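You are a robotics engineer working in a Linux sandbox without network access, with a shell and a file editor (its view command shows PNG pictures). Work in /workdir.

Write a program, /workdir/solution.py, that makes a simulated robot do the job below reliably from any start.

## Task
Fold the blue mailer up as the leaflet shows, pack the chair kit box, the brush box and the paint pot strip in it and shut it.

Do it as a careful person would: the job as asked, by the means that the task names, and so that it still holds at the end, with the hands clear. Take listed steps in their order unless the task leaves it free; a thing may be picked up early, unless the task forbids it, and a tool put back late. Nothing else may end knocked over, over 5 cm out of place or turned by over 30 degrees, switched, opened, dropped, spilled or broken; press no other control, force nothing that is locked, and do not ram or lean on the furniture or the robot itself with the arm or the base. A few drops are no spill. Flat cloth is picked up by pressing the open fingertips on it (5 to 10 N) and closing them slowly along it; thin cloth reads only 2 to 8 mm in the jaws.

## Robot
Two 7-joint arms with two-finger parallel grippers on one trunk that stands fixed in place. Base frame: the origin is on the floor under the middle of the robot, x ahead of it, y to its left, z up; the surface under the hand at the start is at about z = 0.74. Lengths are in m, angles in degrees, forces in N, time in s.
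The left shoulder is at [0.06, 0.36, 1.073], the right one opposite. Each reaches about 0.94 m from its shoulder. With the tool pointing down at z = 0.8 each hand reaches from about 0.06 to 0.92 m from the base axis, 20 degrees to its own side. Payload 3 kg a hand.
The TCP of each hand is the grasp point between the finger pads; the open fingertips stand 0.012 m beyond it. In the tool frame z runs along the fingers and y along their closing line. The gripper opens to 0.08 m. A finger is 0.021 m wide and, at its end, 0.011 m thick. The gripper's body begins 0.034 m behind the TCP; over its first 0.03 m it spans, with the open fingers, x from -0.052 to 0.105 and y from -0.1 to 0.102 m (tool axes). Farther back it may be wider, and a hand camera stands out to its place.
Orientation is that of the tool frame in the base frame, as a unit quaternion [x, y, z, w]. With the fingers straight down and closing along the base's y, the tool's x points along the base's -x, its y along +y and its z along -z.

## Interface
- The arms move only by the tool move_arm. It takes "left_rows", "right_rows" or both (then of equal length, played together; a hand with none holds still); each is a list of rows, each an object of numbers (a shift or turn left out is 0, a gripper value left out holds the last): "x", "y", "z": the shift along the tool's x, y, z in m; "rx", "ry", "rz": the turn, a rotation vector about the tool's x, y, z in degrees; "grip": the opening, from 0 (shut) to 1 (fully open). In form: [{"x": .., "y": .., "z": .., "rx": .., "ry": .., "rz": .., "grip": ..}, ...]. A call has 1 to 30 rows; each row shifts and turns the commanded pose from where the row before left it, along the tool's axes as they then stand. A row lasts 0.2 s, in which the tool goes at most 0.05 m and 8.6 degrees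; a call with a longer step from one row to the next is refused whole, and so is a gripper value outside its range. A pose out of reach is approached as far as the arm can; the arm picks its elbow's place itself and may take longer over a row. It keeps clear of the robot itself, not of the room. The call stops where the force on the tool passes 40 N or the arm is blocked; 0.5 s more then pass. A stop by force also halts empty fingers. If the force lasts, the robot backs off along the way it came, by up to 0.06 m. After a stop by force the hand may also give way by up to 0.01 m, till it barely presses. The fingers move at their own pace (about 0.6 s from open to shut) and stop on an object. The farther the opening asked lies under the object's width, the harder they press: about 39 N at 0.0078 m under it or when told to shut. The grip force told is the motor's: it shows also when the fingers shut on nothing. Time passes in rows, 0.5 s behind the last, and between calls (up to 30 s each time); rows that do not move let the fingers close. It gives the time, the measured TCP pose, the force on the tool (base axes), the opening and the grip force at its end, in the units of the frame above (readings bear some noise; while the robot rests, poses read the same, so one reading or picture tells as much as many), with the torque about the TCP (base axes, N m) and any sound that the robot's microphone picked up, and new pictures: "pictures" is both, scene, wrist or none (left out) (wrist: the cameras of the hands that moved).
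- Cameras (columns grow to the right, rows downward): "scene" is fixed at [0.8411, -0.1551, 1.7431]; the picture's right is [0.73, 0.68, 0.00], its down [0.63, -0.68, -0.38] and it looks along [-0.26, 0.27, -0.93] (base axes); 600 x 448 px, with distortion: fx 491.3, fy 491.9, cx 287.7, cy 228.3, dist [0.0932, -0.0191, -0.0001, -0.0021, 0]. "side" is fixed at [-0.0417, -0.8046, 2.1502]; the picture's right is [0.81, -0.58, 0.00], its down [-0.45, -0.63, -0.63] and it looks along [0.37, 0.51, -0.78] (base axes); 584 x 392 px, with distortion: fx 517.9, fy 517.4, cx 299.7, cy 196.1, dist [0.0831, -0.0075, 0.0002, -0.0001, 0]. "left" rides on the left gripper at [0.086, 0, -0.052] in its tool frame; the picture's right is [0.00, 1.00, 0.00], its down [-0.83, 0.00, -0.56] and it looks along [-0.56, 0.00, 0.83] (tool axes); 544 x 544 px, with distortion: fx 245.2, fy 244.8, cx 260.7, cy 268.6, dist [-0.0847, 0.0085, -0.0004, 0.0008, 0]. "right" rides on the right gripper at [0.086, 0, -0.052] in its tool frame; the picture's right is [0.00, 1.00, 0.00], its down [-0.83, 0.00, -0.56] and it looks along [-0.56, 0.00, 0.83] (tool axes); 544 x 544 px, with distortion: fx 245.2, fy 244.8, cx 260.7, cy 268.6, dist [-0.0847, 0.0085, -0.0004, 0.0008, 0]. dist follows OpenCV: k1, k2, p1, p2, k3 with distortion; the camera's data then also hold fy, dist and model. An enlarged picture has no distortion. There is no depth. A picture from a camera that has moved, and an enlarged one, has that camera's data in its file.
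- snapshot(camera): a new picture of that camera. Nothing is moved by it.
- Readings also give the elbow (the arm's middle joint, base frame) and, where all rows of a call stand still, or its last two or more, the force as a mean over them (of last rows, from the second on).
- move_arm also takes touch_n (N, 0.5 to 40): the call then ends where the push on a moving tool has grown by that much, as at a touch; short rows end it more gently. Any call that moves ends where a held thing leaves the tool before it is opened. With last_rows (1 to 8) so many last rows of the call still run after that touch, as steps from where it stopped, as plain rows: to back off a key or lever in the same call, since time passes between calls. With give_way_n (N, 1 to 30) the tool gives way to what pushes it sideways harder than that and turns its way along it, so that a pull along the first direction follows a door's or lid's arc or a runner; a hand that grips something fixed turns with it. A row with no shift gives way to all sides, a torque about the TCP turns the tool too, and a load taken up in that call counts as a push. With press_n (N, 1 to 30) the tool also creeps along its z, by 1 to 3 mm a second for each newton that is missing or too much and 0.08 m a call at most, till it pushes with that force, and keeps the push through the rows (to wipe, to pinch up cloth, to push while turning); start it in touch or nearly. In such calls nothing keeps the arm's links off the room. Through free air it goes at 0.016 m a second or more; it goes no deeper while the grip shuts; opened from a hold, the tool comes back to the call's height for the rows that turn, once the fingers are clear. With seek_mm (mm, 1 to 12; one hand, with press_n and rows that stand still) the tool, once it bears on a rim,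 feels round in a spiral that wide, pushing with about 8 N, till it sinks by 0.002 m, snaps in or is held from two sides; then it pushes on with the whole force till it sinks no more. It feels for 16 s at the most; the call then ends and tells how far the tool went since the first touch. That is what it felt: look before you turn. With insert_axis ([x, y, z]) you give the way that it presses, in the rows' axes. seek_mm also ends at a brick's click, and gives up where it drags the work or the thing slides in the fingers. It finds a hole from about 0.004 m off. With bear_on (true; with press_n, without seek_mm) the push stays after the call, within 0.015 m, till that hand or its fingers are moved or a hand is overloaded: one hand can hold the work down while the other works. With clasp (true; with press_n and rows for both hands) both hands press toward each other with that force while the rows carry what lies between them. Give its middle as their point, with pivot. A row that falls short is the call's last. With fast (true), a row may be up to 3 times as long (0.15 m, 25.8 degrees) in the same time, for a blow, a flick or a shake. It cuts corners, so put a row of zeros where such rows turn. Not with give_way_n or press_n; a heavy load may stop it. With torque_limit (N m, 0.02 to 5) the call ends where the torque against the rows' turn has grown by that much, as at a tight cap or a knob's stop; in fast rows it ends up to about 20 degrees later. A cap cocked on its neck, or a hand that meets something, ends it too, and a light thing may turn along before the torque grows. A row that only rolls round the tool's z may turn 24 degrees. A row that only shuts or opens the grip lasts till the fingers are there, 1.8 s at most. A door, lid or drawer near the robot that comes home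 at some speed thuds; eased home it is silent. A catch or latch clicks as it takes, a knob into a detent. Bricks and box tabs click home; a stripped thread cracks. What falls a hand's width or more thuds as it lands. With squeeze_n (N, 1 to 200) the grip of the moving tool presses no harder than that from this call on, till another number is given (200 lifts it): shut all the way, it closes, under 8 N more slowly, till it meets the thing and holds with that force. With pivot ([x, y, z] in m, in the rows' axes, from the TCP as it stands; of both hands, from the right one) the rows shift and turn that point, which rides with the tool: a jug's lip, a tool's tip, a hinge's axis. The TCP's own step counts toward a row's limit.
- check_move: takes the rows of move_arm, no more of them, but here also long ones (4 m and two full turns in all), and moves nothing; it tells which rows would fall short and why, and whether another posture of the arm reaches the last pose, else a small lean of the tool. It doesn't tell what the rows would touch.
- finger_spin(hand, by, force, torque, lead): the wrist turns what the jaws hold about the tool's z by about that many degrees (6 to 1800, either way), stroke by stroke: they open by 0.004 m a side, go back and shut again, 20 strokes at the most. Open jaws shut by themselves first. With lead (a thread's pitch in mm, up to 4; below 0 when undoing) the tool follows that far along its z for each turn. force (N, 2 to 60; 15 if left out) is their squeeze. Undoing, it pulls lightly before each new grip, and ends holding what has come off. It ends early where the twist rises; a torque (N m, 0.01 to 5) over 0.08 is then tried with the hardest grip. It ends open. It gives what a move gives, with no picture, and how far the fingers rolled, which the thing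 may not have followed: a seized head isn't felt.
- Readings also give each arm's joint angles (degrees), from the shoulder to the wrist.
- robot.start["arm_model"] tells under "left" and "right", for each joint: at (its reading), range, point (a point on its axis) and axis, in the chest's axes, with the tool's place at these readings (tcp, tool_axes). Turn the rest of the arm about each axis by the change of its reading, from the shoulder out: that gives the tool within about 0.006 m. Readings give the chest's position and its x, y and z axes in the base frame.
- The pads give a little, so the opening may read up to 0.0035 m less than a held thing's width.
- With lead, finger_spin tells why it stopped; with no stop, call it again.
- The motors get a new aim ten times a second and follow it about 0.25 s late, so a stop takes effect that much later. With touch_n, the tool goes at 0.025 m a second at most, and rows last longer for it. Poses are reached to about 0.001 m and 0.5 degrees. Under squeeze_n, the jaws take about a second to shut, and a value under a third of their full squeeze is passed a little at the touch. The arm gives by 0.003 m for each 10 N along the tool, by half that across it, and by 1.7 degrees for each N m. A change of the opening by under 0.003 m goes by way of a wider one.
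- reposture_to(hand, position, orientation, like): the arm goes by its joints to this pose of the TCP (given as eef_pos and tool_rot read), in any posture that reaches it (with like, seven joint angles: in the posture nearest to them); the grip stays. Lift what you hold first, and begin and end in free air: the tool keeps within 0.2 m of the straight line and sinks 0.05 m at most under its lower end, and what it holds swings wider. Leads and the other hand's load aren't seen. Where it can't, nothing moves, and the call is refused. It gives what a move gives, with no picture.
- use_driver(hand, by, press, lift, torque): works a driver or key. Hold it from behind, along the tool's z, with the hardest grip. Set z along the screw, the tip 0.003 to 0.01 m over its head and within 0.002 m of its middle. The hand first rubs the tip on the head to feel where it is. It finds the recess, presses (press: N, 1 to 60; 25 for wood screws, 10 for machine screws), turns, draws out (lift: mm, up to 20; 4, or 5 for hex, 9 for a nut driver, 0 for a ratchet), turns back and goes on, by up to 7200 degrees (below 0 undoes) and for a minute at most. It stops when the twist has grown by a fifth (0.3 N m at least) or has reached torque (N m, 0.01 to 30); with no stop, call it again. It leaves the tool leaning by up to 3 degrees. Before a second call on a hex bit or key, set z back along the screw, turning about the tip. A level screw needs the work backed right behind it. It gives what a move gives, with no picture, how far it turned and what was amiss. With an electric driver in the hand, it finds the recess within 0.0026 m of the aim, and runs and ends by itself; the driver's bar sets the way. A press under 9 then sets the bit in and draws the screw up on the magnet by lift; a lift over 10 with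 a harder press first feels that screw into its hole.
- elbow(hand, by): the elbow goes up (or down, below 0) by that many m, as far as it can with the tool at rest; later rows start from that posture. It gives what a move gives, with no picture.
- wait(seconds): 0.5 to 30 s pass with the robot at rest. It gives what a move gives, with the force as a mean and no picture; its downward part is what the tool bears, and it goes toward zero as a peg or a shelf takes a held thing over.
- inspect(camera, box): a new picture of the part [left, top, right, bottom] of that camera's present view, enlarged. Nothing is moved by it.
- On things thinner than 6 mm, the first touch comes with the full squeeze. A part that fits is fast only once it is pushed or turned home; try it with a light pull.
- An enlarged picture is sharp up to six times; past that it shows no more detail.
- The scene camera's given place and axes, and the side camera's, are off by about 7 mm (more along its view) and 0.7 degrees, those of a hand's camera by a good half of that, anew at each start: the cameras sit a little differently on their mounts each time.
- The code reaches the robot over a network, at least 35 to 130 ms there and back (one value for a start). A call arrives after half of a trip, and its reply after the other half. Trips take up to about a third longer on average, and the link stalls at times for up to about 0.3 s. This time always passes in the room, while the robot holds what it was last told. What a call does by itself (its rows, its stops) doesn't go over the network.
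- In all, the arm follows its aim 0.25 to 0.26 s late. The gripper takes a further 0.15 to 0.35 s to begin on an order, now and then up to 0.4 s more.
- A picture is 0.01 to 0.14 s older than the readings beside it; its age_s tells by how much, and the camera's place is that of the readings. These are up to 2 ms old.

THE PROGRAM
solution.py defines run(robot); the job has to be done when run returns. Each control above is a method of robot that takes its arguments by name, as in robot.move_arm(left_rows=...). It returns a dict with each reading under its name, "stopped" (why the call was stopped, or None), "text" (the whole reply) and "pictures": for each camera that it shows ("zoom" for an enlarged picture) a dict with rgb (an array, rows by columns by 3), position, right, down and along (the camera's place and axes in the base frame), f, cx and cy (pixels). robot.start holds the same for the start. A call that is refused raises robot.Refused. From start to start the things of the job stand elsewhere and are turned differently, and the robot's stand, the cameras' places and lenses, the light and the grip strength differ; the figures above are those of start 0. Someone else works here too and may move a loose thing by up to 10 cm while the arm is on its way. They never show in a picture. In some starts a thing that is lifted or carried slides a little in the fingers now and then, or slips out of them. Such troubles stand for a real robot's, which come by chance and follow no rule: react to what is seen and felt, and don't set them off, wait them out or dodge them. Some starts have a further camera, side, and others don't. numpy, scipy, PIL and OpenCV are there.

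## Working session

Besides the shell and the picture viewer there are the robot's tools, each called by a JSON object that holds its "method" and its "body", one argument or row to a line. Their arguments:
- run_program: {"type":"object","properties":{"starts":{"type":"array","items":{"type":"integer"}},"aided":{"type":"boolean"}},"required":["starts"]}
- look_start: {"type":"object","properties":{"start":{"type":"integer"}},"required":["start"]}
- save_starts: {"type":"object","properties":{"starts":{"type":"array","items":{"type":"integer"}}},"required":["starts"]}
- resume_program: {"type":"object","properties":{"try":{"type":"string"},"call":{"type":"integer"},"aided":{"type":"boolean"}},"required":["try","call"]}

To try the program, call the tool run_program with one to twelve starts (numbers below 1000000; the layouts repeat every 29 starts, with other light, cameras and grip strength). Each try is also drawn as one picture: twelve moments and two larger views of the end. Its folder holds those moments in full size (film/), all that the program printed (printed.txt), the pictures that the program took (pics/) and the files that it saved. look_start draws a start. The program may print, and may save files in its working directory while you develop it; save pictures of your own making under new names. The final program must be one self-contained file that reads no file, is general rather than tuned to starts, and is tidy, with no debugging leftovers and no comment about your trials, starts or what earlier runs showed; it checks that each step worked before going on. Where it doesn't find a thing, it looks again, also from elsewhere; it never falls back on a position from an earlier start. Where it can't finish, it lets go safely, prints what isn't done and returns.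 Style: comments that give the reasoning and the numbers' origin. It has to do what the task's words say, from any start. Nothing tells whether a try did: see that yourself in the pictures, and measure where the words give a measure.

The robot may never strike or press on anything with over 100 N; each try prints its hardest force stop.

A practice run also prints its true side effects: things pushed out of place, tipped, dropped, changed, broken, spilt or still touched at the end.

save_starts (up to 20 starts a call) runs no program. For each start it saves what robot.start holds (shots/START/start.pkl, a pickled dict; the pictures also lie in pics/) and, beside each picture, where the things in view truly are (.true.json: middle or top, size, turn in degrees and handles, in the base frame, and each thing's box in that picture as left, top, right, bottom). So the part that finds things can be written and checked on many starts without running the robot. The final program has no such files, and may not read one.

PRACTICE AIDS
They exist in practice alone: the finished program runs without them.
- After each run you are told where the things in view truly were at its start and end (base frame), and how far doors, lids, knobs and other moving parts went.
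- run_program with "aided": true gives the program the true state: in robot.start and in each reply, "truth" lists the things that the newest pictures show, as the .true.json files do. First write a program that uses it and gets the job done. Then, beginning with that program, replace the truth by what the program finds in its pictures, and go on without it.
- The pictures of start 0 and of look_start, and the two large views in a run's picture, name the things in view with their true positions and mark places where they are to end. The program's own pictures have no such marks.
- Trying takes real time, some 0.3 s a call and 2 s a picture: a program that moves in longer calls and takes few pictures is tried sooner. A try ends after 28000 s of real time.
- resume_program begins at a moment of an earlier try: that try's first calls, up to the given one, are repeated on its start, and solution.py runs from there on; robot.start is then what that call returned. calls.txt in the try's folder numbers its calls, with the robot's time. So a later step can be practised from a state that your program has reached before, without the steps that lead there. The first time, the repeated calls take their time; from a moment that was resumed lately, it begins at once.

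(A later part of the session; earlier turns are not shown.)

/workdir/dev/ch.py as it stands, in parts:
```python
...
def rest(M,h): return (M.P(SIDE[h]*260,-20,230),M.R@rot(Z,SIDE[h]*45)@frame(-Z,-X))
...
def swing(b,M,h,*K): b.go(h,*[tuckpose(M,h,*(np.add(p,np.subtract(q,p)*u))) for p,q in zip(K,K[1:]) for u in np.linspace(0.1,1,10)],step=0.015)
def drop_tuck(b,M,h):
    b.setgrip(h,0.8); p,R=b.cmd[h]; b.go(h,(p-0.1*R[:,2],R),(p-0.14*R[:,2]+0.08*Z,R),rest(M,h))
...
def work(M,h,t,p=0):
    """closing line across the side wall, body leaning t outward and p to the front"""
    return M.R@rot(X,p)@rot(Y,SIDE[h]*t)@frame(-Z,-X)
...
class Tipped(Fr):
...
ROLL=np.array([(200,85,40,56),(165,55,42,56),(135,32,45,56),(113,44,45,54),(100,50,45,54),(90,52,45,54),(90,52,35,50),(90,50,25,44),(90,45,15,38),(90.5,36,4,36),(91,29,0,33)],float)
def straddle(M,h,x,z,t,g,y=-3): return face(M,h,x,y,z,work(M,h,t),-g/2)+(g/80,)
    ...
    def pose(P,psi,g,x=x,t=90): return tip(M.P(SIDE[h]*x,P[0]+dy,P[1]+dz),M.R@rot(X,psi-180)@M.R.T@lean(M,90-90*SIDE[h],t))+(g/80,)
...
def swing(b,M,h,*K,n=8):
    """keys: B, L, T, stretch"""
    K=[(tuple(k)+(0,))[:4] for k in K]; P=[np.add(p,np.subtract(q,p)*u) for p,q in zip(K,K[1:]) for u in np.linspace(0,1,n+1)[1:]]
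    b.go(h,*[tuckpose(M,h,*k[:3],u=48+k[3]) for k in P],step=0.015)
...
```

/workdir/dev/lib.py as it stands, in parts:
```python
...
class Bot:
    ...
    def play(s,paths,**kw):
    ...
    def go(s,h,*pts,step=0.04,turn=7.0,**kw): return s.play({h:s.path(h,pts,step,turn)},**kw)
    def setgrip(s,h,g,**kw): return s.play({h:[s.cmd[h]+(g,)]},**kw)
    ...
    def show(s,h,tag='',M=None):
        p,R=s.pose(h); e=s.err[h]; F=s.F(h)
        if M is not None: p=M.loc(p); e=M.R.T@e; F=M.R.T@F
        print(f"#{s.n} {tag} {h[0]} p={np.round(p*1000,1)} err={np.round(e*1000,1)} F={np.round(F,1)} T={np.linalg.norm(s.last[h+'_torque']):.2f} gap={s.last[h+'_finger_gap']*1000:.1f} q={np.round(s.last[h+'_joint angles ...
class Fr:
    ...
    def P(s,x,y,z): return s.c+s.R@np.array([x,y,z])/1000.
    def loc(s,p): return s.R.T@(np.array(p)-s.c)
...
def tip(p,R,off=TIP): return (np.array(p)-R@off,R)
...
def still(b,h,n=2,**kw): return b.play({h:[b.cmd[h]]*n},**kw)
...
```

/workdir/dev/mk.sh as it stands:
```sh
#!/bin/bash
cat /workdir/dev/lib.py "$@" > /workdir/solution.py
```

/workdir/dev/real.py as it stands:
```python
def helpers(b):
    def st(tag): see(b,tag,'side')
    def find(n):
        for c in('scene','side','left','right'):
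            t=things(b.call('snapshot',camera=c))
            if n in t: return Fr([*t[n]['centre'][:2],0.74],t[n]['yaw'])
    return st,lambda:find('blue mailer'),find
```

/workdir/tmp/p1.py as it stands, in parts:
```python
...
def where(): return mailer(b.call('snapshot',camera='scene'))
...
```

```bash
cd /workdir; dev/lg 1 200
```

```text
/workdir/runs/052_start25
STAGE 2 93
#4 ear l p=[-84.9  54.4  28.9] err=[ 0.1 -0.6 -1. ] F=[-1.9 -0.9  0.8] T=0.02 gap=43.9 q=[8, 34, 6, 122, 40, 26, -24]
   [5] ear held: BW=49 FW=90 LBE=162 LFE=-8 LWT=1 RFE=-8 | [0.554, 0.126, 0.741] yaw -92.0 tilt 0
   [8] ear: FW=90 LBE=83 LFE=-8 LWT=1 RFE=-8 | [0.553, 0.127, 0.741] yaw -91.0 tilt 0
#11 ear l p=[-84.6 -33.5  40.6] err=[-0.3  0.3  0.7] F=[0.1 1.5 1.4] T=0.06 gap=44.2 q=[8, 24, 9, 138, 50, 20, -32]
   [12] ear held: BW=48 FW=90 LBE=83 RBE=-1 RFE=-8 | [0.553, 0.127, 0.741] yaw -90.0 tilt 0
   [15] ear: BW=48 FW=90 LBE=83 LFE=88 RBE=-1 RFE=-8 | [0.553, 0.127, 0.742] yaw -90.0 tilt 0
   [19] under: BW=56 FW=65 LFE=88 LOW=2 RFE=-8 | [0.561, 0.122, 0.767] yaw -90.0 tilt 25
   [21] ramp: BW=56 FW=68 LBE=83 LFE=88 LIW=14 LOW=20 LWT=18 RFE=-8 | [0.561, 0.122, 0.768] yaw -90.0 tilt 23
#23 grab r p=[ 58.5 -50.9  58.3] err=[0.5 0.6 0.3] F=[ 1.8 -1.6 10.1] T=0.05 gap=2.8 q=[-7, 50, 43, 122, -31, 6, -38]
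   [24] lowered: BW=56 FW=90 LBE=83 LFE=88 LIW=6 LOW=47 LWT=14 RFE=-8 | [0.553, 0.126, 0.741] yaw -90.0 tilt 0
   [26] upright: BW=56 FW=90 LBE=90 LFE=90 LIW=6 LOW=90 LWT=14 RFE=-8 | [0.553, 0.126, 0.741] yaw -90.0 tilt 0
   [28] over: BW=56 FW=90 LBE=85 LIW=39 LOW=83 LWT=73 RFE=-8 | [0.553, 0.126, 0.741] yaw -90.0 tilt 0
   [30] raised: BW=56 FW=90 LFE=88 LIW=16 LOW=45 LWT=35 RFE=-8 | [0.553, 0.126, 0.741] yaw -90.0 tilt 0
STAGE 3 123
   [35] free: FW=83 LBE=82 LFE=88 LIW=16 LOW=45 LWT=35 RFE=-8 | [0.552, 0.126, 0.741] yaw -90.0 tilt 0
   [38] at tuck: BW=56 LBE=82 LFE=88 LIW=16 LOW=45 LWT=35 L=-50 TF=40 | [0.552, 0.126, 0.741] yaw -90.0 tilt 0
#39 tuck r p=[ 58.  213.6 114.4] err=[ 0.1 -0.   0.1] F=[-0.1 -0.2  0.3] T=0.03 gap=2.5 q=[-4, 82, 46, 58, 58, 55, 88]
   [40] tuck pinched: BW=59 LBE=82 LFE=88 LIW=16 LOW=45 LWT=35 L=-49 TF=46 | [0.55, 0.127, 0.743] yaw -90.0 tilt 1
   [42] back up: BW=79 LBE=82 LFE=88 LIW=16 LOW=44 LWT=35 L=-38 TF=43 | [0.523, 0.124, 0.746] yaw -90.0 tilt 5
   [47] down 1: BW=79 FW=82 LBE=82 LFE=88 LIW=32 LOW=50 LWT=79 L=-34 TF=40 | [0.523, 0.122, 0.745] yaw -89.0 tilt 3
   [51] down 4: BW=79 FW=82 LBE=89 LFE=89 LIW=21 LOW=87 LWT=52 L=-33 TF=40 | [0.523, 0.122, 0.745] yaw -89.0 tilt 3
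   [55] down 7: BW=80 FW=82 LBE=89 LIW=41 LOW=88 LWT=82 L=-31 RFE=-8 TF=38 | [0.525, 0.121, 0.744] yaw -89.0 tilt 2
   [58] down 9: BW=81 FW=82 LBE=89 LIW=75 LOW=89 LWT=78 L=-30 RFE=-8 TF=37 | [0.528, 0.123, 0.743] yaw -90.0 tilt 1
#60  l p=[-74.1  -6.3  34.5] err=[ 0.2  1.1 -1.4] F=[ 1.   0.2 16.2] T=0.41 gap=32.9 q=[37, 26, -14, 138, 20, 18, 5]
   [61] 15: BW=81 FW=82 LBE=89 LIW=72 LOW=89 LWT=83 L=-27 RFE=-8 TF=35 | [0.528, 0.123, 0.742] yaw -90.0 tilt 0
#62  l p=[-75.7  -6.   34.9] err=[1.  0.3 5.3] F=[-0.1 -0.7 15. ] T=0.17 gap=27.5 q=[37, 26, -14, 138, 20, 18, 5]
   [63] 27: BW=82 FW=82 LBE=89 LIW=77 LOW=89 LWT=84 L=-28 RFE=-8 TF=35 | [0.529, 0.122, 0.742] yaw -90.0 tilt 1
#64  l p=[-78.6  -5.8  34.9] err=[1.1 0.1 4.5] F=[ 3.1  1.9 11.2] T=0.16 gap=21.9 q=[36, 26, -14, 138, 20, 18, 4]
   [65] 21: BW=82 FW=82 LBE=89 LIW=81 LOW=89 LWT=85 L=-28 RFE=-8 TF=36 | [0.528, 0.122, 0.742] yaw -90.0 tilt 1
#66  l p=[-80.8  -5.7  35. ] err=[1.4 0.4 3.5] F=[ 6.   0.7 13.9] T=0.21 gap=19.5 q=[35, 26, -14, 138, 21, 18, 3]
   [67] 16: BW=82 FW=82 LBE=89 LIW=86 LOW=89 LWT=82 L=-28 RFE=-8 TF=35 | [0.529, 0.124, 0.742] yaw -90.0 tilt 0
#68  l p=[-83.   -5.6  34.8] err=[1.7 0.2 4. ] F=[ 7.2  2.8 14.8] T=0.08 gap=18.5 q=[35, 26, -13, 138, 21, 18, 3]
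   [69] 11: BW=82 FW=82 LBE=89 LIW=88 LOW=89 LWT=80 L=-28 RFE=-8 TF=35 | [0.529, 0.126, 0.742] yaw -90.0 tilt 0
   [72] rolled: BW=82 FW=82 LBE=89 LIW=101 LOW=89 LWT=72 L=-31 RFE=-8 TF=37 | [0.528, 0.123, 0.743] yaw -90.0 tilt 1
#78  l p=[-81.5   2.   83.3] err=[2.1 0.5 3.5] F=[ 1.9 -4.7 29.9] T=0.25 gap=0.0 q=[38, 18, -18, 139, 16, 24, 7]
   [79] seated: BW=82 FW=82 LBE=92 LIW=73 LOW=50 LWT=45 L=-28 RFE=-8 TF=35 | [0.528, 0.123, 0.742] yaw -90.0 tilt 1
   [84] left done: LBE=83 LFE=88 LIW=56 LOW=48 LWT=48 RFE=-8 | [0.51, 0.121, 0.741] yaw -92.0 tilt 0
```

```bash
cd /workdir; for i in 15 16 17 18 19 20; do echo "=== e$i"; cat dev/e$i.py; done; sed -n '/^def take_tuck/,/^def side_pin/p' dev/ch_old.py; for r in 040 041 043; do echo == $r; cat runs/${r}_start25/log.txt | sed -E 's/ [A-Z]+=-?[01]( |$)/ /g; s/ [A-Z]+=-?[01]( |$)/ /g' | cut -c1-150; done
```

```text
=== e15
def run(robot):
    b=Bot(robot); E=0.452
    def st(tag): see(b,tag,'side')
    GR['right'].update(r=59.8,ob=30); M=Fr([0.538,0.069,0.74],-90); h='left'
    def at(x,z,t,g): return face(M,h,x,-3,z,work(M,h,t),-g/2)+(g/80,)
    b.go(h,at(90,38,7,30),step=0.003,turn=2); b.go(h,at(90,32,2,20),step=0.003,turn=2); st('a')
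    b.go(h,at(91,30,0,14),step=0.003,turn=2); b.show(h,'',M); st('b')
    for N in (5,12,20):
        still(b,h,8,press_n=N); b.show(h,'',M); st(N)
    b.setgrip(h,0.125); b.show(h,'',M); st('10')
    b.setgrip(h,0); b.show(h,'',M); st('0')
    b.setgrip(h,0.35); b.go(h,at(99,110,0,28)); st('rolled')
    print(b.last['text'])
=== e16
def run(robot):
    b=Bot(robot); E=0.452
    def st(tag): see(b,tag,'side')
    GR['right'].update(r=59.8,ob=30); M=Fr([0.538,0.068,0.74],-90); h='left'
    st('start')
    b.setgrip('right',0.5); st('released'); b.call('wait',seconds=3); st('later')
    b.setgrip('right',0); st('pinched')
    R=lean(M,190,52)
    def at(x,y,z): return tip(M.P(x,y,z),R)
    b.go(h,at(-150,0,150)+(0,),at(-190,105,120),at(-170,105,25),at(-74,105,25),step=0.02); b.show(h,'behind',M); st('behind')
    for y in (90,80,72,67,63):
        b.go(h,at(-74,y,25),step=0.004); b.show(h,'push',M); st(y)
    b.go(h,at(-74,100,25),step=0.01); st('back')
    b.go(h,at(-190,100,40),at(-190,60,150),step=0.02); st('away'); see(b,'scene')
=== e17
def run(robot):
    b=Bot(robot); E=0.452
    def st(tag): see(b,tag,'side')
    GR['right'].update(r=59.8,ob=30); M=Fr([0.538,0.069,0.74],-90); h='left'; o='right'
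    w3(b,M,st)
def w3(b,M,st):
    h='left'; o='right'
    def at(x,z,t,g): return face(M,h,x,-3,z,work(M,h,t),-g/2)+(g/80,)
    st('start'); b.show(h,'',M)
    b.go(h,at(90,38,5,34),step=0.003,turn=2); st('loose')
    b.play({o:[hold(M,o,a,hz=0.5) for a in np.linspace(86,70,5)]}); b.setgrip(o,0.5); st('released')
    p,R=b.cmd[o]; b.go(o,(p-0.07*R[:,2],R))
    a=lift_lid(b,M,o,st)
    b.go(h,at(90,32,2,20),step=0.003,turn=2); st('a')
    b.go(h,at(91,30,0,14),step=0.003,turn=2); b.show(h,'',M); st('b')
    b.setgrip(h,0); st('clamped')
    b.go(o,a(85),a(85,190)); st('left')
    p,R=hold(M,o,90,hy=-61,hz=0.5)
    b.go(o,(M.P(230,-30,170),DOWN,1),(p-0.08*R[:,2],R),(p,R),step=0.03); st('over front')
    b.play({o:[(q[0],q[1],1-k/9) for k,q in enumerate(b.line(b.cmd[o],hold(M,o,90,hz=0.5),n=10))]}); b.show(o,'',M); st('front up')
    b.setgrip(h,0.16); st('relaxed')
    for N in (5,12,20):
        still(b,h,8,press_n=N); b.show(h,'',M); st(N)
    b.setgrip(h,0.35); b.go(h,at(99,110,0,28)); st('rolled')
    b.setgrip(o,0.5); st('released')
=== e18
def run(robot):
    b=Bot(robot); E=0.452
    def st(tag): see(b,tag,'side')
    GR['right'].update(r=59.8,ob=0); M=Fr([0.540,0.069,0.74],-90); h='left'; o='right'
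    overfold_front(b,M,st,(8,14,20))
    ear(b,M,h,1,st,lam=25); ear(b,M,h,-1,st)
    raise_side(b,M,h,st)
=== e19
def run(robot):
    b=Bot(robot); E=0.452
    def st(tag): see(b,tag,'side')
    GR['right'].update(r=57,ob=30); M=Fr([0.541,0.068,0.74],-90); h='left'; o='right'
    b.setgrip(o,0.4); p,R=b.cmd[o]; b.go(o,(p-0.07*R[:,2],R)); st('released')
    take_tuck(b,M,o,st,57,-40)
    roll(b,M,h,st)
    b.setgrip(h,0); st('squeezed')
    b.setgrip(h,0.35); b.go(h,straddle(M,h,99,110,0,28)); st('rolled')
    b.setgrip(o,0.8); st('let go'); see(b,'scene')
=== e20
def run(robot):
    b=Bot(robot); E=0.452
    def st(tag): see(b,tag,'side')
    M=Fr([0.531,0.066,0.74],-90); h='left'; o='right'
    for g in (28,22,17,13,9):
        p,R=b.cmd[h]; x=-(89.7-g/2+1); q=M.loc(p); q[0]=x/1000; p=M.P(*q*1000)
        b.play({h:[(p,R,g/80)]*4},press_n=15); b.show(h,'',M); st(g)
    b.play({h:[b.cmd[h]]*6},press_n=25); b.show(h,'',M); st('25N')
    b.call('inspect',camera='left',box=[130,200,400,470])
    b.setgrip(h,0); b.show(h,'',M); st('squeezed')
    b.setgrip(h,0.35); b.go(h,straddle(M,h,99,110,0,28)); st('rolled')
    b.call('snapshot',camera='left')
    b.go(o,tuckpose(M,o,70,-30,20),step=0.02); st('back')
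    b.setgrip(o,0.8); st('let go'); see(b,'scene')
def take_tuck(b,M,h,st,B0,L0,B1=94,L1=-24,T1=22):
    b.go(h,(M.P(SIDE[h]*230,-30,170),DOWN,1),tuckpose(M,h,B0+15,L0+5,x=170,e=55),tuckpose(M,h,B0+5,L0,x=130,e=42),tuckpose(M,h,B0+5,L0,e=42),step=0.03); st('at tuck')
    b.setgrip(h,0); b.show(h,'tuck',M); st('tuck pinched')
    B0+=5; T0=42-B0-L0
    b.play({h:[tuckpose(M,h,B0+(B1-B0)*u,L0+(L1-L0)*u*u,T0+(T1-T0)*u) for u in np.linspace(0.1,1,10)]}); b.show(h,'up',M); st('back up')
def straddle(M,h,x,z,t,g,y=-3): return face(M,h,x,y,z,work(M,h,t),-g/2)+(g/80,)
def roll(b,M,h,st,y=-14):
    at=lambda *a: straddle(M,h,*a,y=y)
    b.go(h,at(200,140,40,56),at(*ROLL[0]))
    W=np.r_[ROLL[:9],[(90.5,36,4,36),(91,29,0,33)]]
    for k in range(len(W)-1):
        b.play({h:[at(*(W[k]+(W[k+1]-W[k])*u)) for u in np.linspace(0.25,1,4)]})
        if k in(1,4,6,7,9): st(f'down {k}')
    for N in (6,15):
        still(b,h,10,press_n=N); b.show(h,'',M); st(N)
    for g0,g1 in((33,22),(22,14),(14,9)):
        p,R=b.cmd[h]; b.play({h:[(p+M.R@X*SIDE[h]*(g0-g)/2000,R,g/80) for g in np.linspace(g0,g1,5)[1:]]},press_n=15); b.show(h,'',M); st(g1)
def side_pin(b,M,h,y=-22,N=22,x=84.5):
== 040
   [3] released: BW=58 FW=82 LFE=89 LIW=30 LOW=46 LWT=25 RFE=-6 | [0.54, 0.068, 0.741] yaw -90.0 tilt 0
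   [6] at tuck: BW=58 LBE=76 LFE=89 LIW=30 LOW=46 LWT=25 L=-40 | [0.54, 0.068, 0.741] yaw -90.0 tilt 0
#7 tuck r p=[ 57.3 215.4 116. ] err=[-1.3 -0.7  0.1] F=[-0.3  0.5  1.6] T=0.19 gap=2.6 q=[0, 69, 24, 68, 80, 68, 93]
   [8] tuck pinched: BW=60 LBE=76 LFE=89 LIW=30 LOW=45 LWT=25 L=-33 TF=22 | [0.537, 0.067, 0.748] yaw -90.0 tilt 8
#9 up r p=[ 58.5  78.  205. ] err=[ 0.5 -1.3 -0.9] F=[-0.2  0.4  5.2] T=0.14 gap=2.6 q=[-10, 40, 32, 110, 92, 65, 30]
   [10] back up: BW=90 LBE=85 LFE=89 LIW=30 LOW=40 LWT=25 L=-21 TF=24 | [0.531, 0.067, 0.742] yaw -90.0 tilt 0
   [14] down 1: BW=91 FW=82 LBE=86 LFE=89 LIW=60 LOW=48 LWT=52 L=-23 TF=25 | [0.53, 0.066, 0.741] yaw -90.0 tilt 0
   [18] down 4: BW=91 FW=82 LBE=89 LFE=89 LIW=38 LOW=87 LWT=33 L=-24 TF=25 | [0.53, 0.066, 0.742] yaw -90.0 tilt 0
   [21] down 6: BW=91 FW=82 LBE=89 LFE=89 LIW=54 LOW=87 LWT=48 L=-24 TF=25 | [0.53, 0.066, 0.741] yaw -90.0 tilt 0
   [23] down 7: BW=91 FW=82 LBE=89 LFE=89 LIW=64 LOW=88 LWT=60 L=-24 TF=25 | [0.53, 0.066, 0.741] yaw -90.0 tilt 0
   [26] down 9: BW=91 FW=82 LBE=89 LFE=89 LIW=91 LOW=88 LWT=63 L=-24 TF=25 | [0.531, 0.066, 0.741] yaw -90.0 tilt 0
#27  l p=[-74.2 -13.3  37.3] err=[ 0.1 -0.1 -3.1] F=[3.4 0.3 4.6] T=0.16 gap=33.9 q=[42, 28, -15, 132, 18, 22, 12]
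   [28] 6: BW=91 FW=82 LBE=89 LFE=89 LIW=88 LOW=88 LWT=67 L=-24 TF=25 | [0.531, 0.066, 0.741] yaw -90.0 tilt 0
#29  l p=[-73.2 -12.4  35.1] err=[ 1.5  0.9 -0.8] F=[ 0.3 -3.2 19.1] T=0.24 gap=33.8 q=[42, 29, -14, 132, 18, 21, 12]
   [30] 15: BW=91 FW=82 LBE=89 LFE=89 LIW=68 LOW=89 LWT=87 L=-24 TF=25 | [0.531, 0.066, 0.741] yaw -90.0 tilt 0
   stopped in row 4 (left hand): the held thing left the tool; the commanded pose is now the measured one
== 041
#1  l p=[-76.2  -2.7  35.3] err=[ 0.5 -0.2  5.3] F=[ 3.5 -1.2 15.9] T=0.21 gap=29.1 q=[42, 29, -15, 132, 18, 21, 12]
   [2] 28: BW=90 FW=82 LBE=89 LFE=89 LIW=71 LOW=89 LWT=87 L=-23 TF=25 | [0.529, 0.066, 0.741] yaw -90.0 tilt 0
   stopped in row 4 (left hand): the held thing left the tool; the commanded pose is now the measured one
#3  l p=[-80.7  -2.   36.8] err=[-1.   0.5  6.3] F=[-1.2 -2.3  4.1] T=0.14 gap=22.2 q=[40, 28, -13, 132, 19, 21, 10]
   [4] 22: BW=90 FW=82 LBE=89 LFE=90 LIW=94 LOW=90 LWT=76 L=-23 TF=25 | [0.529, 0.065, 0.741] yaw -90.0 tilt 0
#5  l p=[-81.   -1.4  35.2] err=[ 1.2  0.3 -0.4] F=[-1.8 -1.6 13.4] T=0.34 gap=17.6 q=[40, 29, -13, 132, 19, 21, 10]
   [6] 17: BW=90 FW=82 LBE=89 LFE=89 LIW=94 LOW=89 LWT=77 L=-22 TF=24 | [0.53, 0.065, 0.741] yaw -90.0 tilt 0
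#7  l p=[-81.5  -0.9  35.1] err=[2.7 0.3 3.9] F=[ 6.1 -1.5 11.6] T=0.34 gap=16.7 q=[40, 28, -13, 132, 19, 21, 10]
   [8] 13: BW=90 FW=82 LBE=89 LFE=89 LIW=94 LOW=89 LWT=76 L=-22 TF=24 | [0.53, 0.066, 0.741] yaw -90.0 tilt 0
#9  l p=[-85.8  -0.1  35.8] err=[0.4 0.6 4.2] F=[ 5.4  0.2 15.7] T=0.40 gap=11.4 q=[39, 28, -13, 132, 19, 21, 9]
   [10] 9: BW=90 FW=82 LBE=90 LFE=89 LIW=106 LOW=90 LWT=70 L=-22 TF=24 | [0.53, 0.068, 0.741] yaw -90.0 tilt 0
#11  l p=[-85.9   0.   35.8] err=[0.7 0.1 4.7] F=[ 3.3 -1.9 25.7] T=0.43 gap=11.3 q=[39, 28, -13, 132, 19, 21, 10]
   [12] 25N: BW=90 FW=82 LBE=90 LFE=89 LIW=107 LOW=90 LWT=70 L=-22 TF=24 | [0.53, 0.068, 0.741] yaw -90.0 tilt 0
#14  l p=[-86.7  -0.1  35.3] err=[-0.4 -0.4  7.2] F=[ 3.2 -2.1 26.9] T=0.82 gap=9.6 q=[40, 28, -14, 132, 19, 21, 10]
   [15] squeezed: BW=90 FW=82 LBE=90 LFE=90 LIW=109 LOW=90 LWT=70 L=-22 TF=24 | [0.53, 0.068, 0.741] yaw -90.0 tilt 0
   [18] rolled: BW=90 FW=82 LBE=90 LFE=89 LIW=102 LOW=90 LWT=77 L=-23 TF=25 | [0.53, 0.067, 0.742] yaw -90.0 tilt 0
   [21] back: BW=82 FW=82 LBE=89 LFE=89 LIW=102 LOW=90 LWT=77 L=-36 TF=21 | [0.535, 0.064, 0.748] yaw -90.0 tilt 7
   [23] let go: BW=82 FW=82 LBE=89 LFE=89 LIW=102 LOW=90 LWT=77 L=-37 TF=11 | [0.534, 0.064, 0.741] yaw -90.0 tilt 0
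   [24] scene: BW=82 FW=82 LBE=89 LFE=89 LIW=102 LOW=90 LWT=77 L=-37 TF=11 | [0.534, 0.064, 0.741] yaw -90.0 tilt 0
== 043
[-0.0522 -0.0064  0.1153] [[ 0.9991 -0.0355 -0.0243]
 [-0.0342 -0.9982  0.0502]
 [-0.026  -0.0494 -0.9984]]
   [5] look: BW=90 FW=82 LFE=89 LIW=99 LOW=90 LWT=81 L=-38 RFE=-6 TF=11 | [0.535, 0.065, 0.741] yaw -91.0 tilt 0
#8  l p=[-85.1  -1.1  83.1] err=[ 0.4  0.1 -5.4] F=[ 0.3 -1.   3.1] T=0.04 gap=0.0 q=[44, 22, -18, 133, 15, 27, 14]
   [9] 4: BW=90 FW=82 LFE=90 LIW=99 LOW=90 LWT=81 L=-38 TF=11 | [0.535, 0.065, 0.741] yaw -91.0 tilt 0
#10  l p=[-84.8  -1.   82.9] err=[ 0.3 -0.1  0.7] F=[ 0.5 -2.6  8.1] T=0.09 gap=0.0 q=[44, 22, -18, 133, 15, 27, 14]
   [11] 8: BW=90 FW=82 LFE=90 LIW=98 LOW=90 LWT=81 L=-38 TF=11 | [0.536, 0.065, 0.741] yaw -91.0 tilt 0
#12  l p=[-84.1  -0.6  82.2] err=[0.8 0.  1.7] F=[-0.7 -5.4 13.9] T=0.07 gap=0.0 q=[44, 22, -18, 133, 15, 27, 13]
   [13] 15: BW=90 FW=82 LFE=91 LIW=95 LOW=90 LWT=84 L=-38 RFE=-6 TF=11 | [0.536, 0.065, 0.741] yaw -91.0 tilt 0
#14  l p=[-83.7  -0.5  81.8] err=[ 0.3 -0.7  3.8] F=[-1.7 -7.1 26.8] T=0.14 gap=0.0 q=[44, 22, -18, 133, 15, 26, 13]
   [15] 25: BW=90 FW=83 LFE=91 LIW=92 LOW=90 LWT=88 L=-38 RFE=-6 TF=11 | [0.536, 0.065, 0.741] yaw -91.0 tilt 0
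#16  l p=[-83.6  -0.3  81.7] err=[-0.2 -0.9  7.9] F=[-2.7 -8.4 30.4] T=0.21 gap=0.0 q=[44, 22, -18, 133, 15, 26, 13]
   [17] 30: BW=90 FW=83 LFE=91 LIW=90 LOW=90 LWT=89 L=-38 RFE=-6 TF=11 | [0.536, 0.065, 0.741] yaw -91.0 tilt 0
   [19] off: LFE=89 LWT=89 L=-38 RFE=-6 RWT=-0 | [0.536, 0.065, 0.741] yaw -91.0 tilt 0
[-0.0522 -0.0064  0.1153] [[ 0.9991 -0.0355 -0.0243]
 [-0.0342 -0.9982  0.0502]
 [-0.026  -0.0494 -0.9984]]
   [22] look: BW=90 FW=83 LFE=89 LIW=90 LOW=90 LWT=89 L=-38 RFE=-6 TF=11 | [0.536, 0.065, 0.741] yaw -91.0 tilt 0
```

```bash
cd /workdir
cat >> dev/ch.py <<'E'
def insist(b,paths,**k):
    for i in range(3):
        if not b.play(paths,**k)['stopped']: return
def roll(b,M,h,st,y=-4):
    at=lambda *a: straddle(M,h,*a,y=y)
    b.go(h,at(200,140,40,56),at(*ROLL[0]))
    for k0,k1 in((0,5),(5,10)):
        b.play({h:[at(*(ROLL[k]+(ROLL[k+1]-ROLL[k])*u)) for k in range(k0,k1) for u in np.linspace(0.25,1,4)]}); st(f'down {k1}')
    for N in (6,15): still(b,h,5,press_n=N)
    b.show(h,'',M); st(N); z=M.loc(b.pose(h)[0])[2]*1000-12
    for g in (27,21,15,10): insist(b,{h:[at(90.2,z+4,0,g)]*3}); b.show(h,'',M); st(g)
    insist(b,{h:[at(90.2,z+4,0,9.6)[:2]+(0,)]*3}); b.show(h,'',M); st('shut')
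    insist(b,{h:[at(90.2,z+4,0,9.6)[:2]+(0,)]*4},squeeze_n=5); b.show(h,'',M); st('eased')
    for N in (6,15,28): still(b,h,5,press_n=N); b.show(h,'',M); st(N)
    b.setgrip(h,0.35,squeeze_n=200); b.go(h,at(99,110,0,28)); st('rolled')
def seat_top(b,M,h,st):
    R=work(M,h,0); b.go(h,tip(M.P(SIDE[h]*85,0,110),R)+(0,)); b.setgrip(h,0); b.go(h,tip(M.P(SIDE[h]*85,0,78),R),step=0.01)
    for N in (5,15,28): still(b,h,6,press_n=N)
    b.show(h,'',M); st('seated')
    b.go(h,tip(M.P(SIDE[h]*85,0,120),R),rest(M,h))
E
cat > dev/e28.py <<'E'
def run(robot):
    b=Bot(robot); st,where,item=helpers(b); M=Fr([0.552,0.126,0.74],-90); L,R='left','right'
    swing(b,M,R,(57,-47,45),(60,-47,80),(97,-35,80)); b.show(R,'',M); st('back up')
    M=where(); roll(b,M,L,st); swing(b,M,R,(97,-35,80),(86,-42,45)); drop_tuck(b,M,R); st('left done')
E
dev/mk.sh dev/ch.py dev/real.py dev/e28.py
```

```text
(no output)
```

{"method": "resume_program", "body": {
  "try": "052_start25",
  "call": 133,
  "aided": true
}}

```text
start 25: the program ran to its end; ended at 254 s after 37 calls; force stops 0; side effects: none; picture: runs/053_start25/film.png
truly, at the start (base frame, m): blue mailer middle [0.596, 0.073, 0.741], turned -99.0 degrees; chair kit box middle [0.525, -0.408, 0.76], turned -6.0 degrees; blue mailer inside top [0.6, 0.073, 0.743], turned -99.0 degrees; brush box middle [0.534, -0.324, 0.76], turned -6.0 degrees; paint pot strip middle [0.542, -0.249, 0.76], turned -6.0 degrees; blue mailer left back ear middle [0.694, 0.167, 0.741], turned to 0.0 degrees (shut 90.0, open 0.0); blue mailer left outer wall middle [0.614, 0.194, 0.741], turned to -0.0 degrees (shut 90.0, open 0.0); blue mailer back wall middle [0.68, 0.061, 0.741], turned to -0.0 degrees (shut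 90.0, open 0.0); blue mailer left wall top middle [0.619, 0.231, 0.741], turned to -0.0 degrees (shut 90.0, open 0.0); blue mailer left front ear middle [0.529, 0.192, 0.741], turned to -0.0 degrees (shut 90.0, open 0.0); blue mailer left inner wall middle [0.625, 0.266, 0.741], turned to -0.0 degrees (shut 90.0, open 0.0); blue mailer left lid wing middle [0.777, 0.149, 0.741], turned to 0.0 degrees (shut 90.0, open 0.0); blue mailer front wall middle [0.512, 0.086, 0.741], turned to 0.0 degrees (shut 90.0, open 0.0); blue mailer lid middle [0.762, 0.048, 0.741], turned to -0.0 degrees (shut 90.0, open 0.0); blue mailer right back ear middle [0.662, -0.045, 0.741], turned to 0.0 degrees (shut 90.0, open 0.0); blue mailer right outer wall middle [0.578, -0.047, 0.741], turned to -0.0 degrees (shut 90.0, open 0.0)
truly, at the end (base frame, m): blue mailer middle [0.545, 0.119, 0.741], turned -90.0 degrees; chair kit box middle [0.525, -0.408, 0.76], turned -6.0 degrees; blue mailer inside top [0.549, 0.119, 0.743], turned -90.0 degrees; brush box middle [0.534, -0.324, 0.76], turned -6.0 degrees; paint pot strip middle [0.542, -0.249, 0.76], turned -6.0 degrees; blue mailer left wall top middle [0.545, 0.204, 0.809], turned to 85.6 degrees (shut 90.0, open 0.0); blue mailer left inner wall middle [0.545, 0.201, 0.776], turned to 93.7 degrees (shut 90.0, open 0.0); blue mailer left outer wall middle [0.545, 0.208, 0.775], turned to 89.6 degrees (shut 90.0, open 0.0); blue mailer left front ear middle [0.512, 0.204, 0.776], turned to 89.4 degrees (shut 90.0, open 0.0); blue mailer left back ear middle [0.573, 0.204, 0.773], turned to 89.5 degrees (shut 90.0, open 0.0); blue mailer left lid wing middle [0.632, 0.221, 0.842], turned to 0.8 degrees (shut 90.0, open 0.0);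 blue mailer front wall middle [0.489, 0.119, 0.774], turned to 83.0 degrees (shut 90.0, open 0.0); blue mailer back wall middle [0.596, 0.119, 0.775], turned to 91.0 degrees (shut 90.0, open 0.0); blue mailer lid middle [0.632, 0.119, 0.842], turned to -48.9 degrees (shut 90.0, open 0.0); blue mailer tuck flap middle [0.67, 0.119, 0.905], turned to 46.7 degrees (shut 90.0, open 0.0); blue mailer right lid wing middle [0.632, 0.018, 0.841], turned to -1.2 degrees (shut 90.0, open 0.0)
truly, parts that move: blue mailer left back ear turns from 90 (shut) to 0 (open) degrees: 0 at the start, -1.3 to 161.8 on the way, 89.5 at the end; blue mailer left outer wall turns from 90 (shut) to 0 (open) degrees: -0 at the start, -0 to 90.4 on the way, 89.6 at the end; blue mailer back wall turns from 90 (shut) to 0 (open) degrees: -0 at the start, -0 to 91.1 on the way, 91 at the end; blue mailer left wall top turns from 90 (shut) to 0 (open) degrees: -0 at the start, -1.1 to 89.3 on the way, 85.6 at the end; blue mailer left front ear turns from 90 (shut) to 0 (open) degrees: -0 at the start, -7.6 to 172 on the way, 89.4 at the end; blue mailer left inner wall turns from 90 (shut) to 0 (open) degrees: -0 at the start, -1 to 110.7 on the way, 93.7 at the end; blue mailer left lid wing turns from 90 (shut) to 0 (open) degrees: 0 at the start, -1.2 to 1.1 on the way, 0.8 at the end; blue mailer front wall turns from 90 (shut) to 0 (open) degrees: 0 at the start, 0 to 90 on the way, 83 at the end
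```

```bash
cd /workdir; dev/lg 1 200
```

```text
/workdir/runs/053_start25
#1  r p=[ 61.7  51.  185.7] err=[ 1.7 -1.2  0.2] F=[0.2 0.3 1.3] T=0.05 gap=2.8 q=[-31, 72, 69, 109, 63, 30, -18]
   [2] back up: BW=90 LBE=85 LFE=88 LIW=15 LOW=44 LWT=37 L=-30 TF=82 | [0.541, 0.121, 0.741] yaw -90.0 tilt 0
   [6] down 5: BW=90 FW=82 LBE=90 LFE=90 LIW=17 LOW=90 LWT=44 L=-30 TF=82 | [0.541, 0.121, 0.741] yaw -90.0 tilt 0
   [8] down 10: BW=90 FW=83 LBE=90 LFE=89 LIW=64 LOW=90 LWT=88 L=-30 TF=82 | [0.541, 0.121, 0.741] yaw -90.0 tilt 0
#10  l p=[-74.6  -3.8  35.2] err=[-0.1  0.5 -0.9] F=[ 0.6 -3.7 15.8] T=0.14 gap=33.3 q=[37, 28, -15, 134, 20, 20, 5]
   [11] 15: BW=90 FW=83 LBE=89 LFE=90 LIW=64 LOW=90 LWT=89 L=-30 TF=82 | [0.541, 0.121, 0.741] yaw -90.0 tilt 0
#12  l p=[-76.8  -5.1  38. ] err=[-0.1 -1.1 -1.2] F=[-2.2 -0.1 -2.1] T=0.13 gap=26.5 q=[36, 27, -15, 134, 20, 21, 4]
   [13] 27: BW=90 FW=83 LBE=90 LFE=90 LIW=70 LOW=90 LWT=89 L=-30 TF=82 | [0.54, 0.121, 0.742] yaw -90.0 tilt 0
#14  l p=[-80.2  -5.5  39. ] err=[-0.5 -1.5 -0.2] F=[-0.5  0.1  1.2] T=0.05 gap=21.4 q=[36, 27, -15, 135, 20, 20, 4]
   [15] 21: BW=89 FW=83 LBE=89 LFE=90 LIW=76 LOW=89 LWT=89 L=-30 TF=82 | [0.54, 0.122, 0.742] yaw -90.0 tilt 0
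#16  l p=[-82.1  -3.8  39.8] err=[0.6 0.2 0.6] F=[ 0.5 -0.3  2.4] T=0.22 gap=16.7 q=[36, 27, -15, 135, 19, 21, 4]
   [17] 15: BW=89 FW=83 LBE=90 LFE=90 LIW=94 LOW=90 LWT=76 L=-30 TF=82 | [0.541, 0.122, 0.741] yaw -90.0 tilt 0
   stopped in row 3 (left hand): the held thing left the tool; the commanded pose is now the measured one
#19  l p=[-85.2  -4.3  38.8] err=[-0.  -0.3 -0.4] F=[-0.9  0.2  0.5] T=0.02 gap=10.5 q=[36, 27, -15, 135, 20, 20, 4]
   [20] 10: BW=90 FW=83 LBE=90 LFE=90 LIW=109 LOW=90 LWT=69 L=-30 TF=82 | [0.542, 0.122, 0.741] yaw -90.0 tilt 0
#21  l p=[-85.5  -4.3  38.8] err=[-0.1 -0.3 -0.4] F=[-0.1 -0.7  0. ] T=0.02 gap=8.9 q=[36, 27, -15, 135, 20, 20, 4]
   [22] shut: BW=90 FW=83 LBE=90 LFE=90 LIW=111 LOW=90 LWT=69 L=-30 TF=82 | [0.542, 0.121, 0.741] yaw -90.0 tilt 0
#23  l p=[-85.3  -3.6  39.1] err=[ 0.1  0.4 -0.1] F=[-2.1 -1.3  0.2] T=0.05 gap=9.3 q=[36, 27, -15, 135, 19, 21, 4]
   [24] eased: BW=90 FW=83 LBE=90 LFE=90 LIW=111 LOW=90 LWT=70 L=-29 TF=82 | [0.542, 0.121, 0.742] yaw -90.0 tilt 0
#25  l p=[-85.3  -3.3  37.3] err=[ 0.   0.3 -1.8] F=[-3.6 -2.6  6.3] T=0.08 gap=9.2 q=[36, 27, -15, 135, 20, 20, 4]
   [26] 6: BW=90 FW=83 LBE=90 LFE=90 LIW=103 LOW=90 LWT=77 L=-30 TF=82 | [0.542, 0.121, 0.741] yaw -90.0 tilt 0
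   heard: click
#27  l p=[-85.1  -2.1  35.2] err=[-0.3  0.8 -0.2] F=[-3.2 -1.2 12.4] T=0.08 gap=9.3 q=[36, 28, -15, 134, 20, 20, 4]
   [28] 15: BW=90 FW=83 LBE=90 LFE=90 LIW=98 LOW=90 LWT=82 L=-30 TF=82 | [0.543, 0.121, 0.741] yaw -90.0 tilt 0
#29  l p=[-85.   -1.6  34.4] err=[-0.4  0.3  2.9] F=[-2.6 -7.5 30.2] T=0.08 gap=9.3 q=[35, 28, -15, 134, 20, 20, 4]
   [30] 28: BW=90 FW=83 LBE=90 LFE=90 LIW=93 LOW=90 LWT=88 L=-29 TF=81 | [0.543, 0.121, 0.741] yaw -90.0 tilt 0
   [33] rolled: BW=91 FW=83 LBE=90 LFE=89 LIW=94 LOW=90 LWT=86 L=-30 TF=82 | [0.543, 0.122, 0.741] yaw -90.0 tilt 0
   [37] left done: BW=91 FW=83 LBE=90 LFE=89 LIW=94 LOW=90 LWT=86 L=-49 TF=47 | [0.545, 0.119, 0.741] yaw -90.0 tilt 0
```

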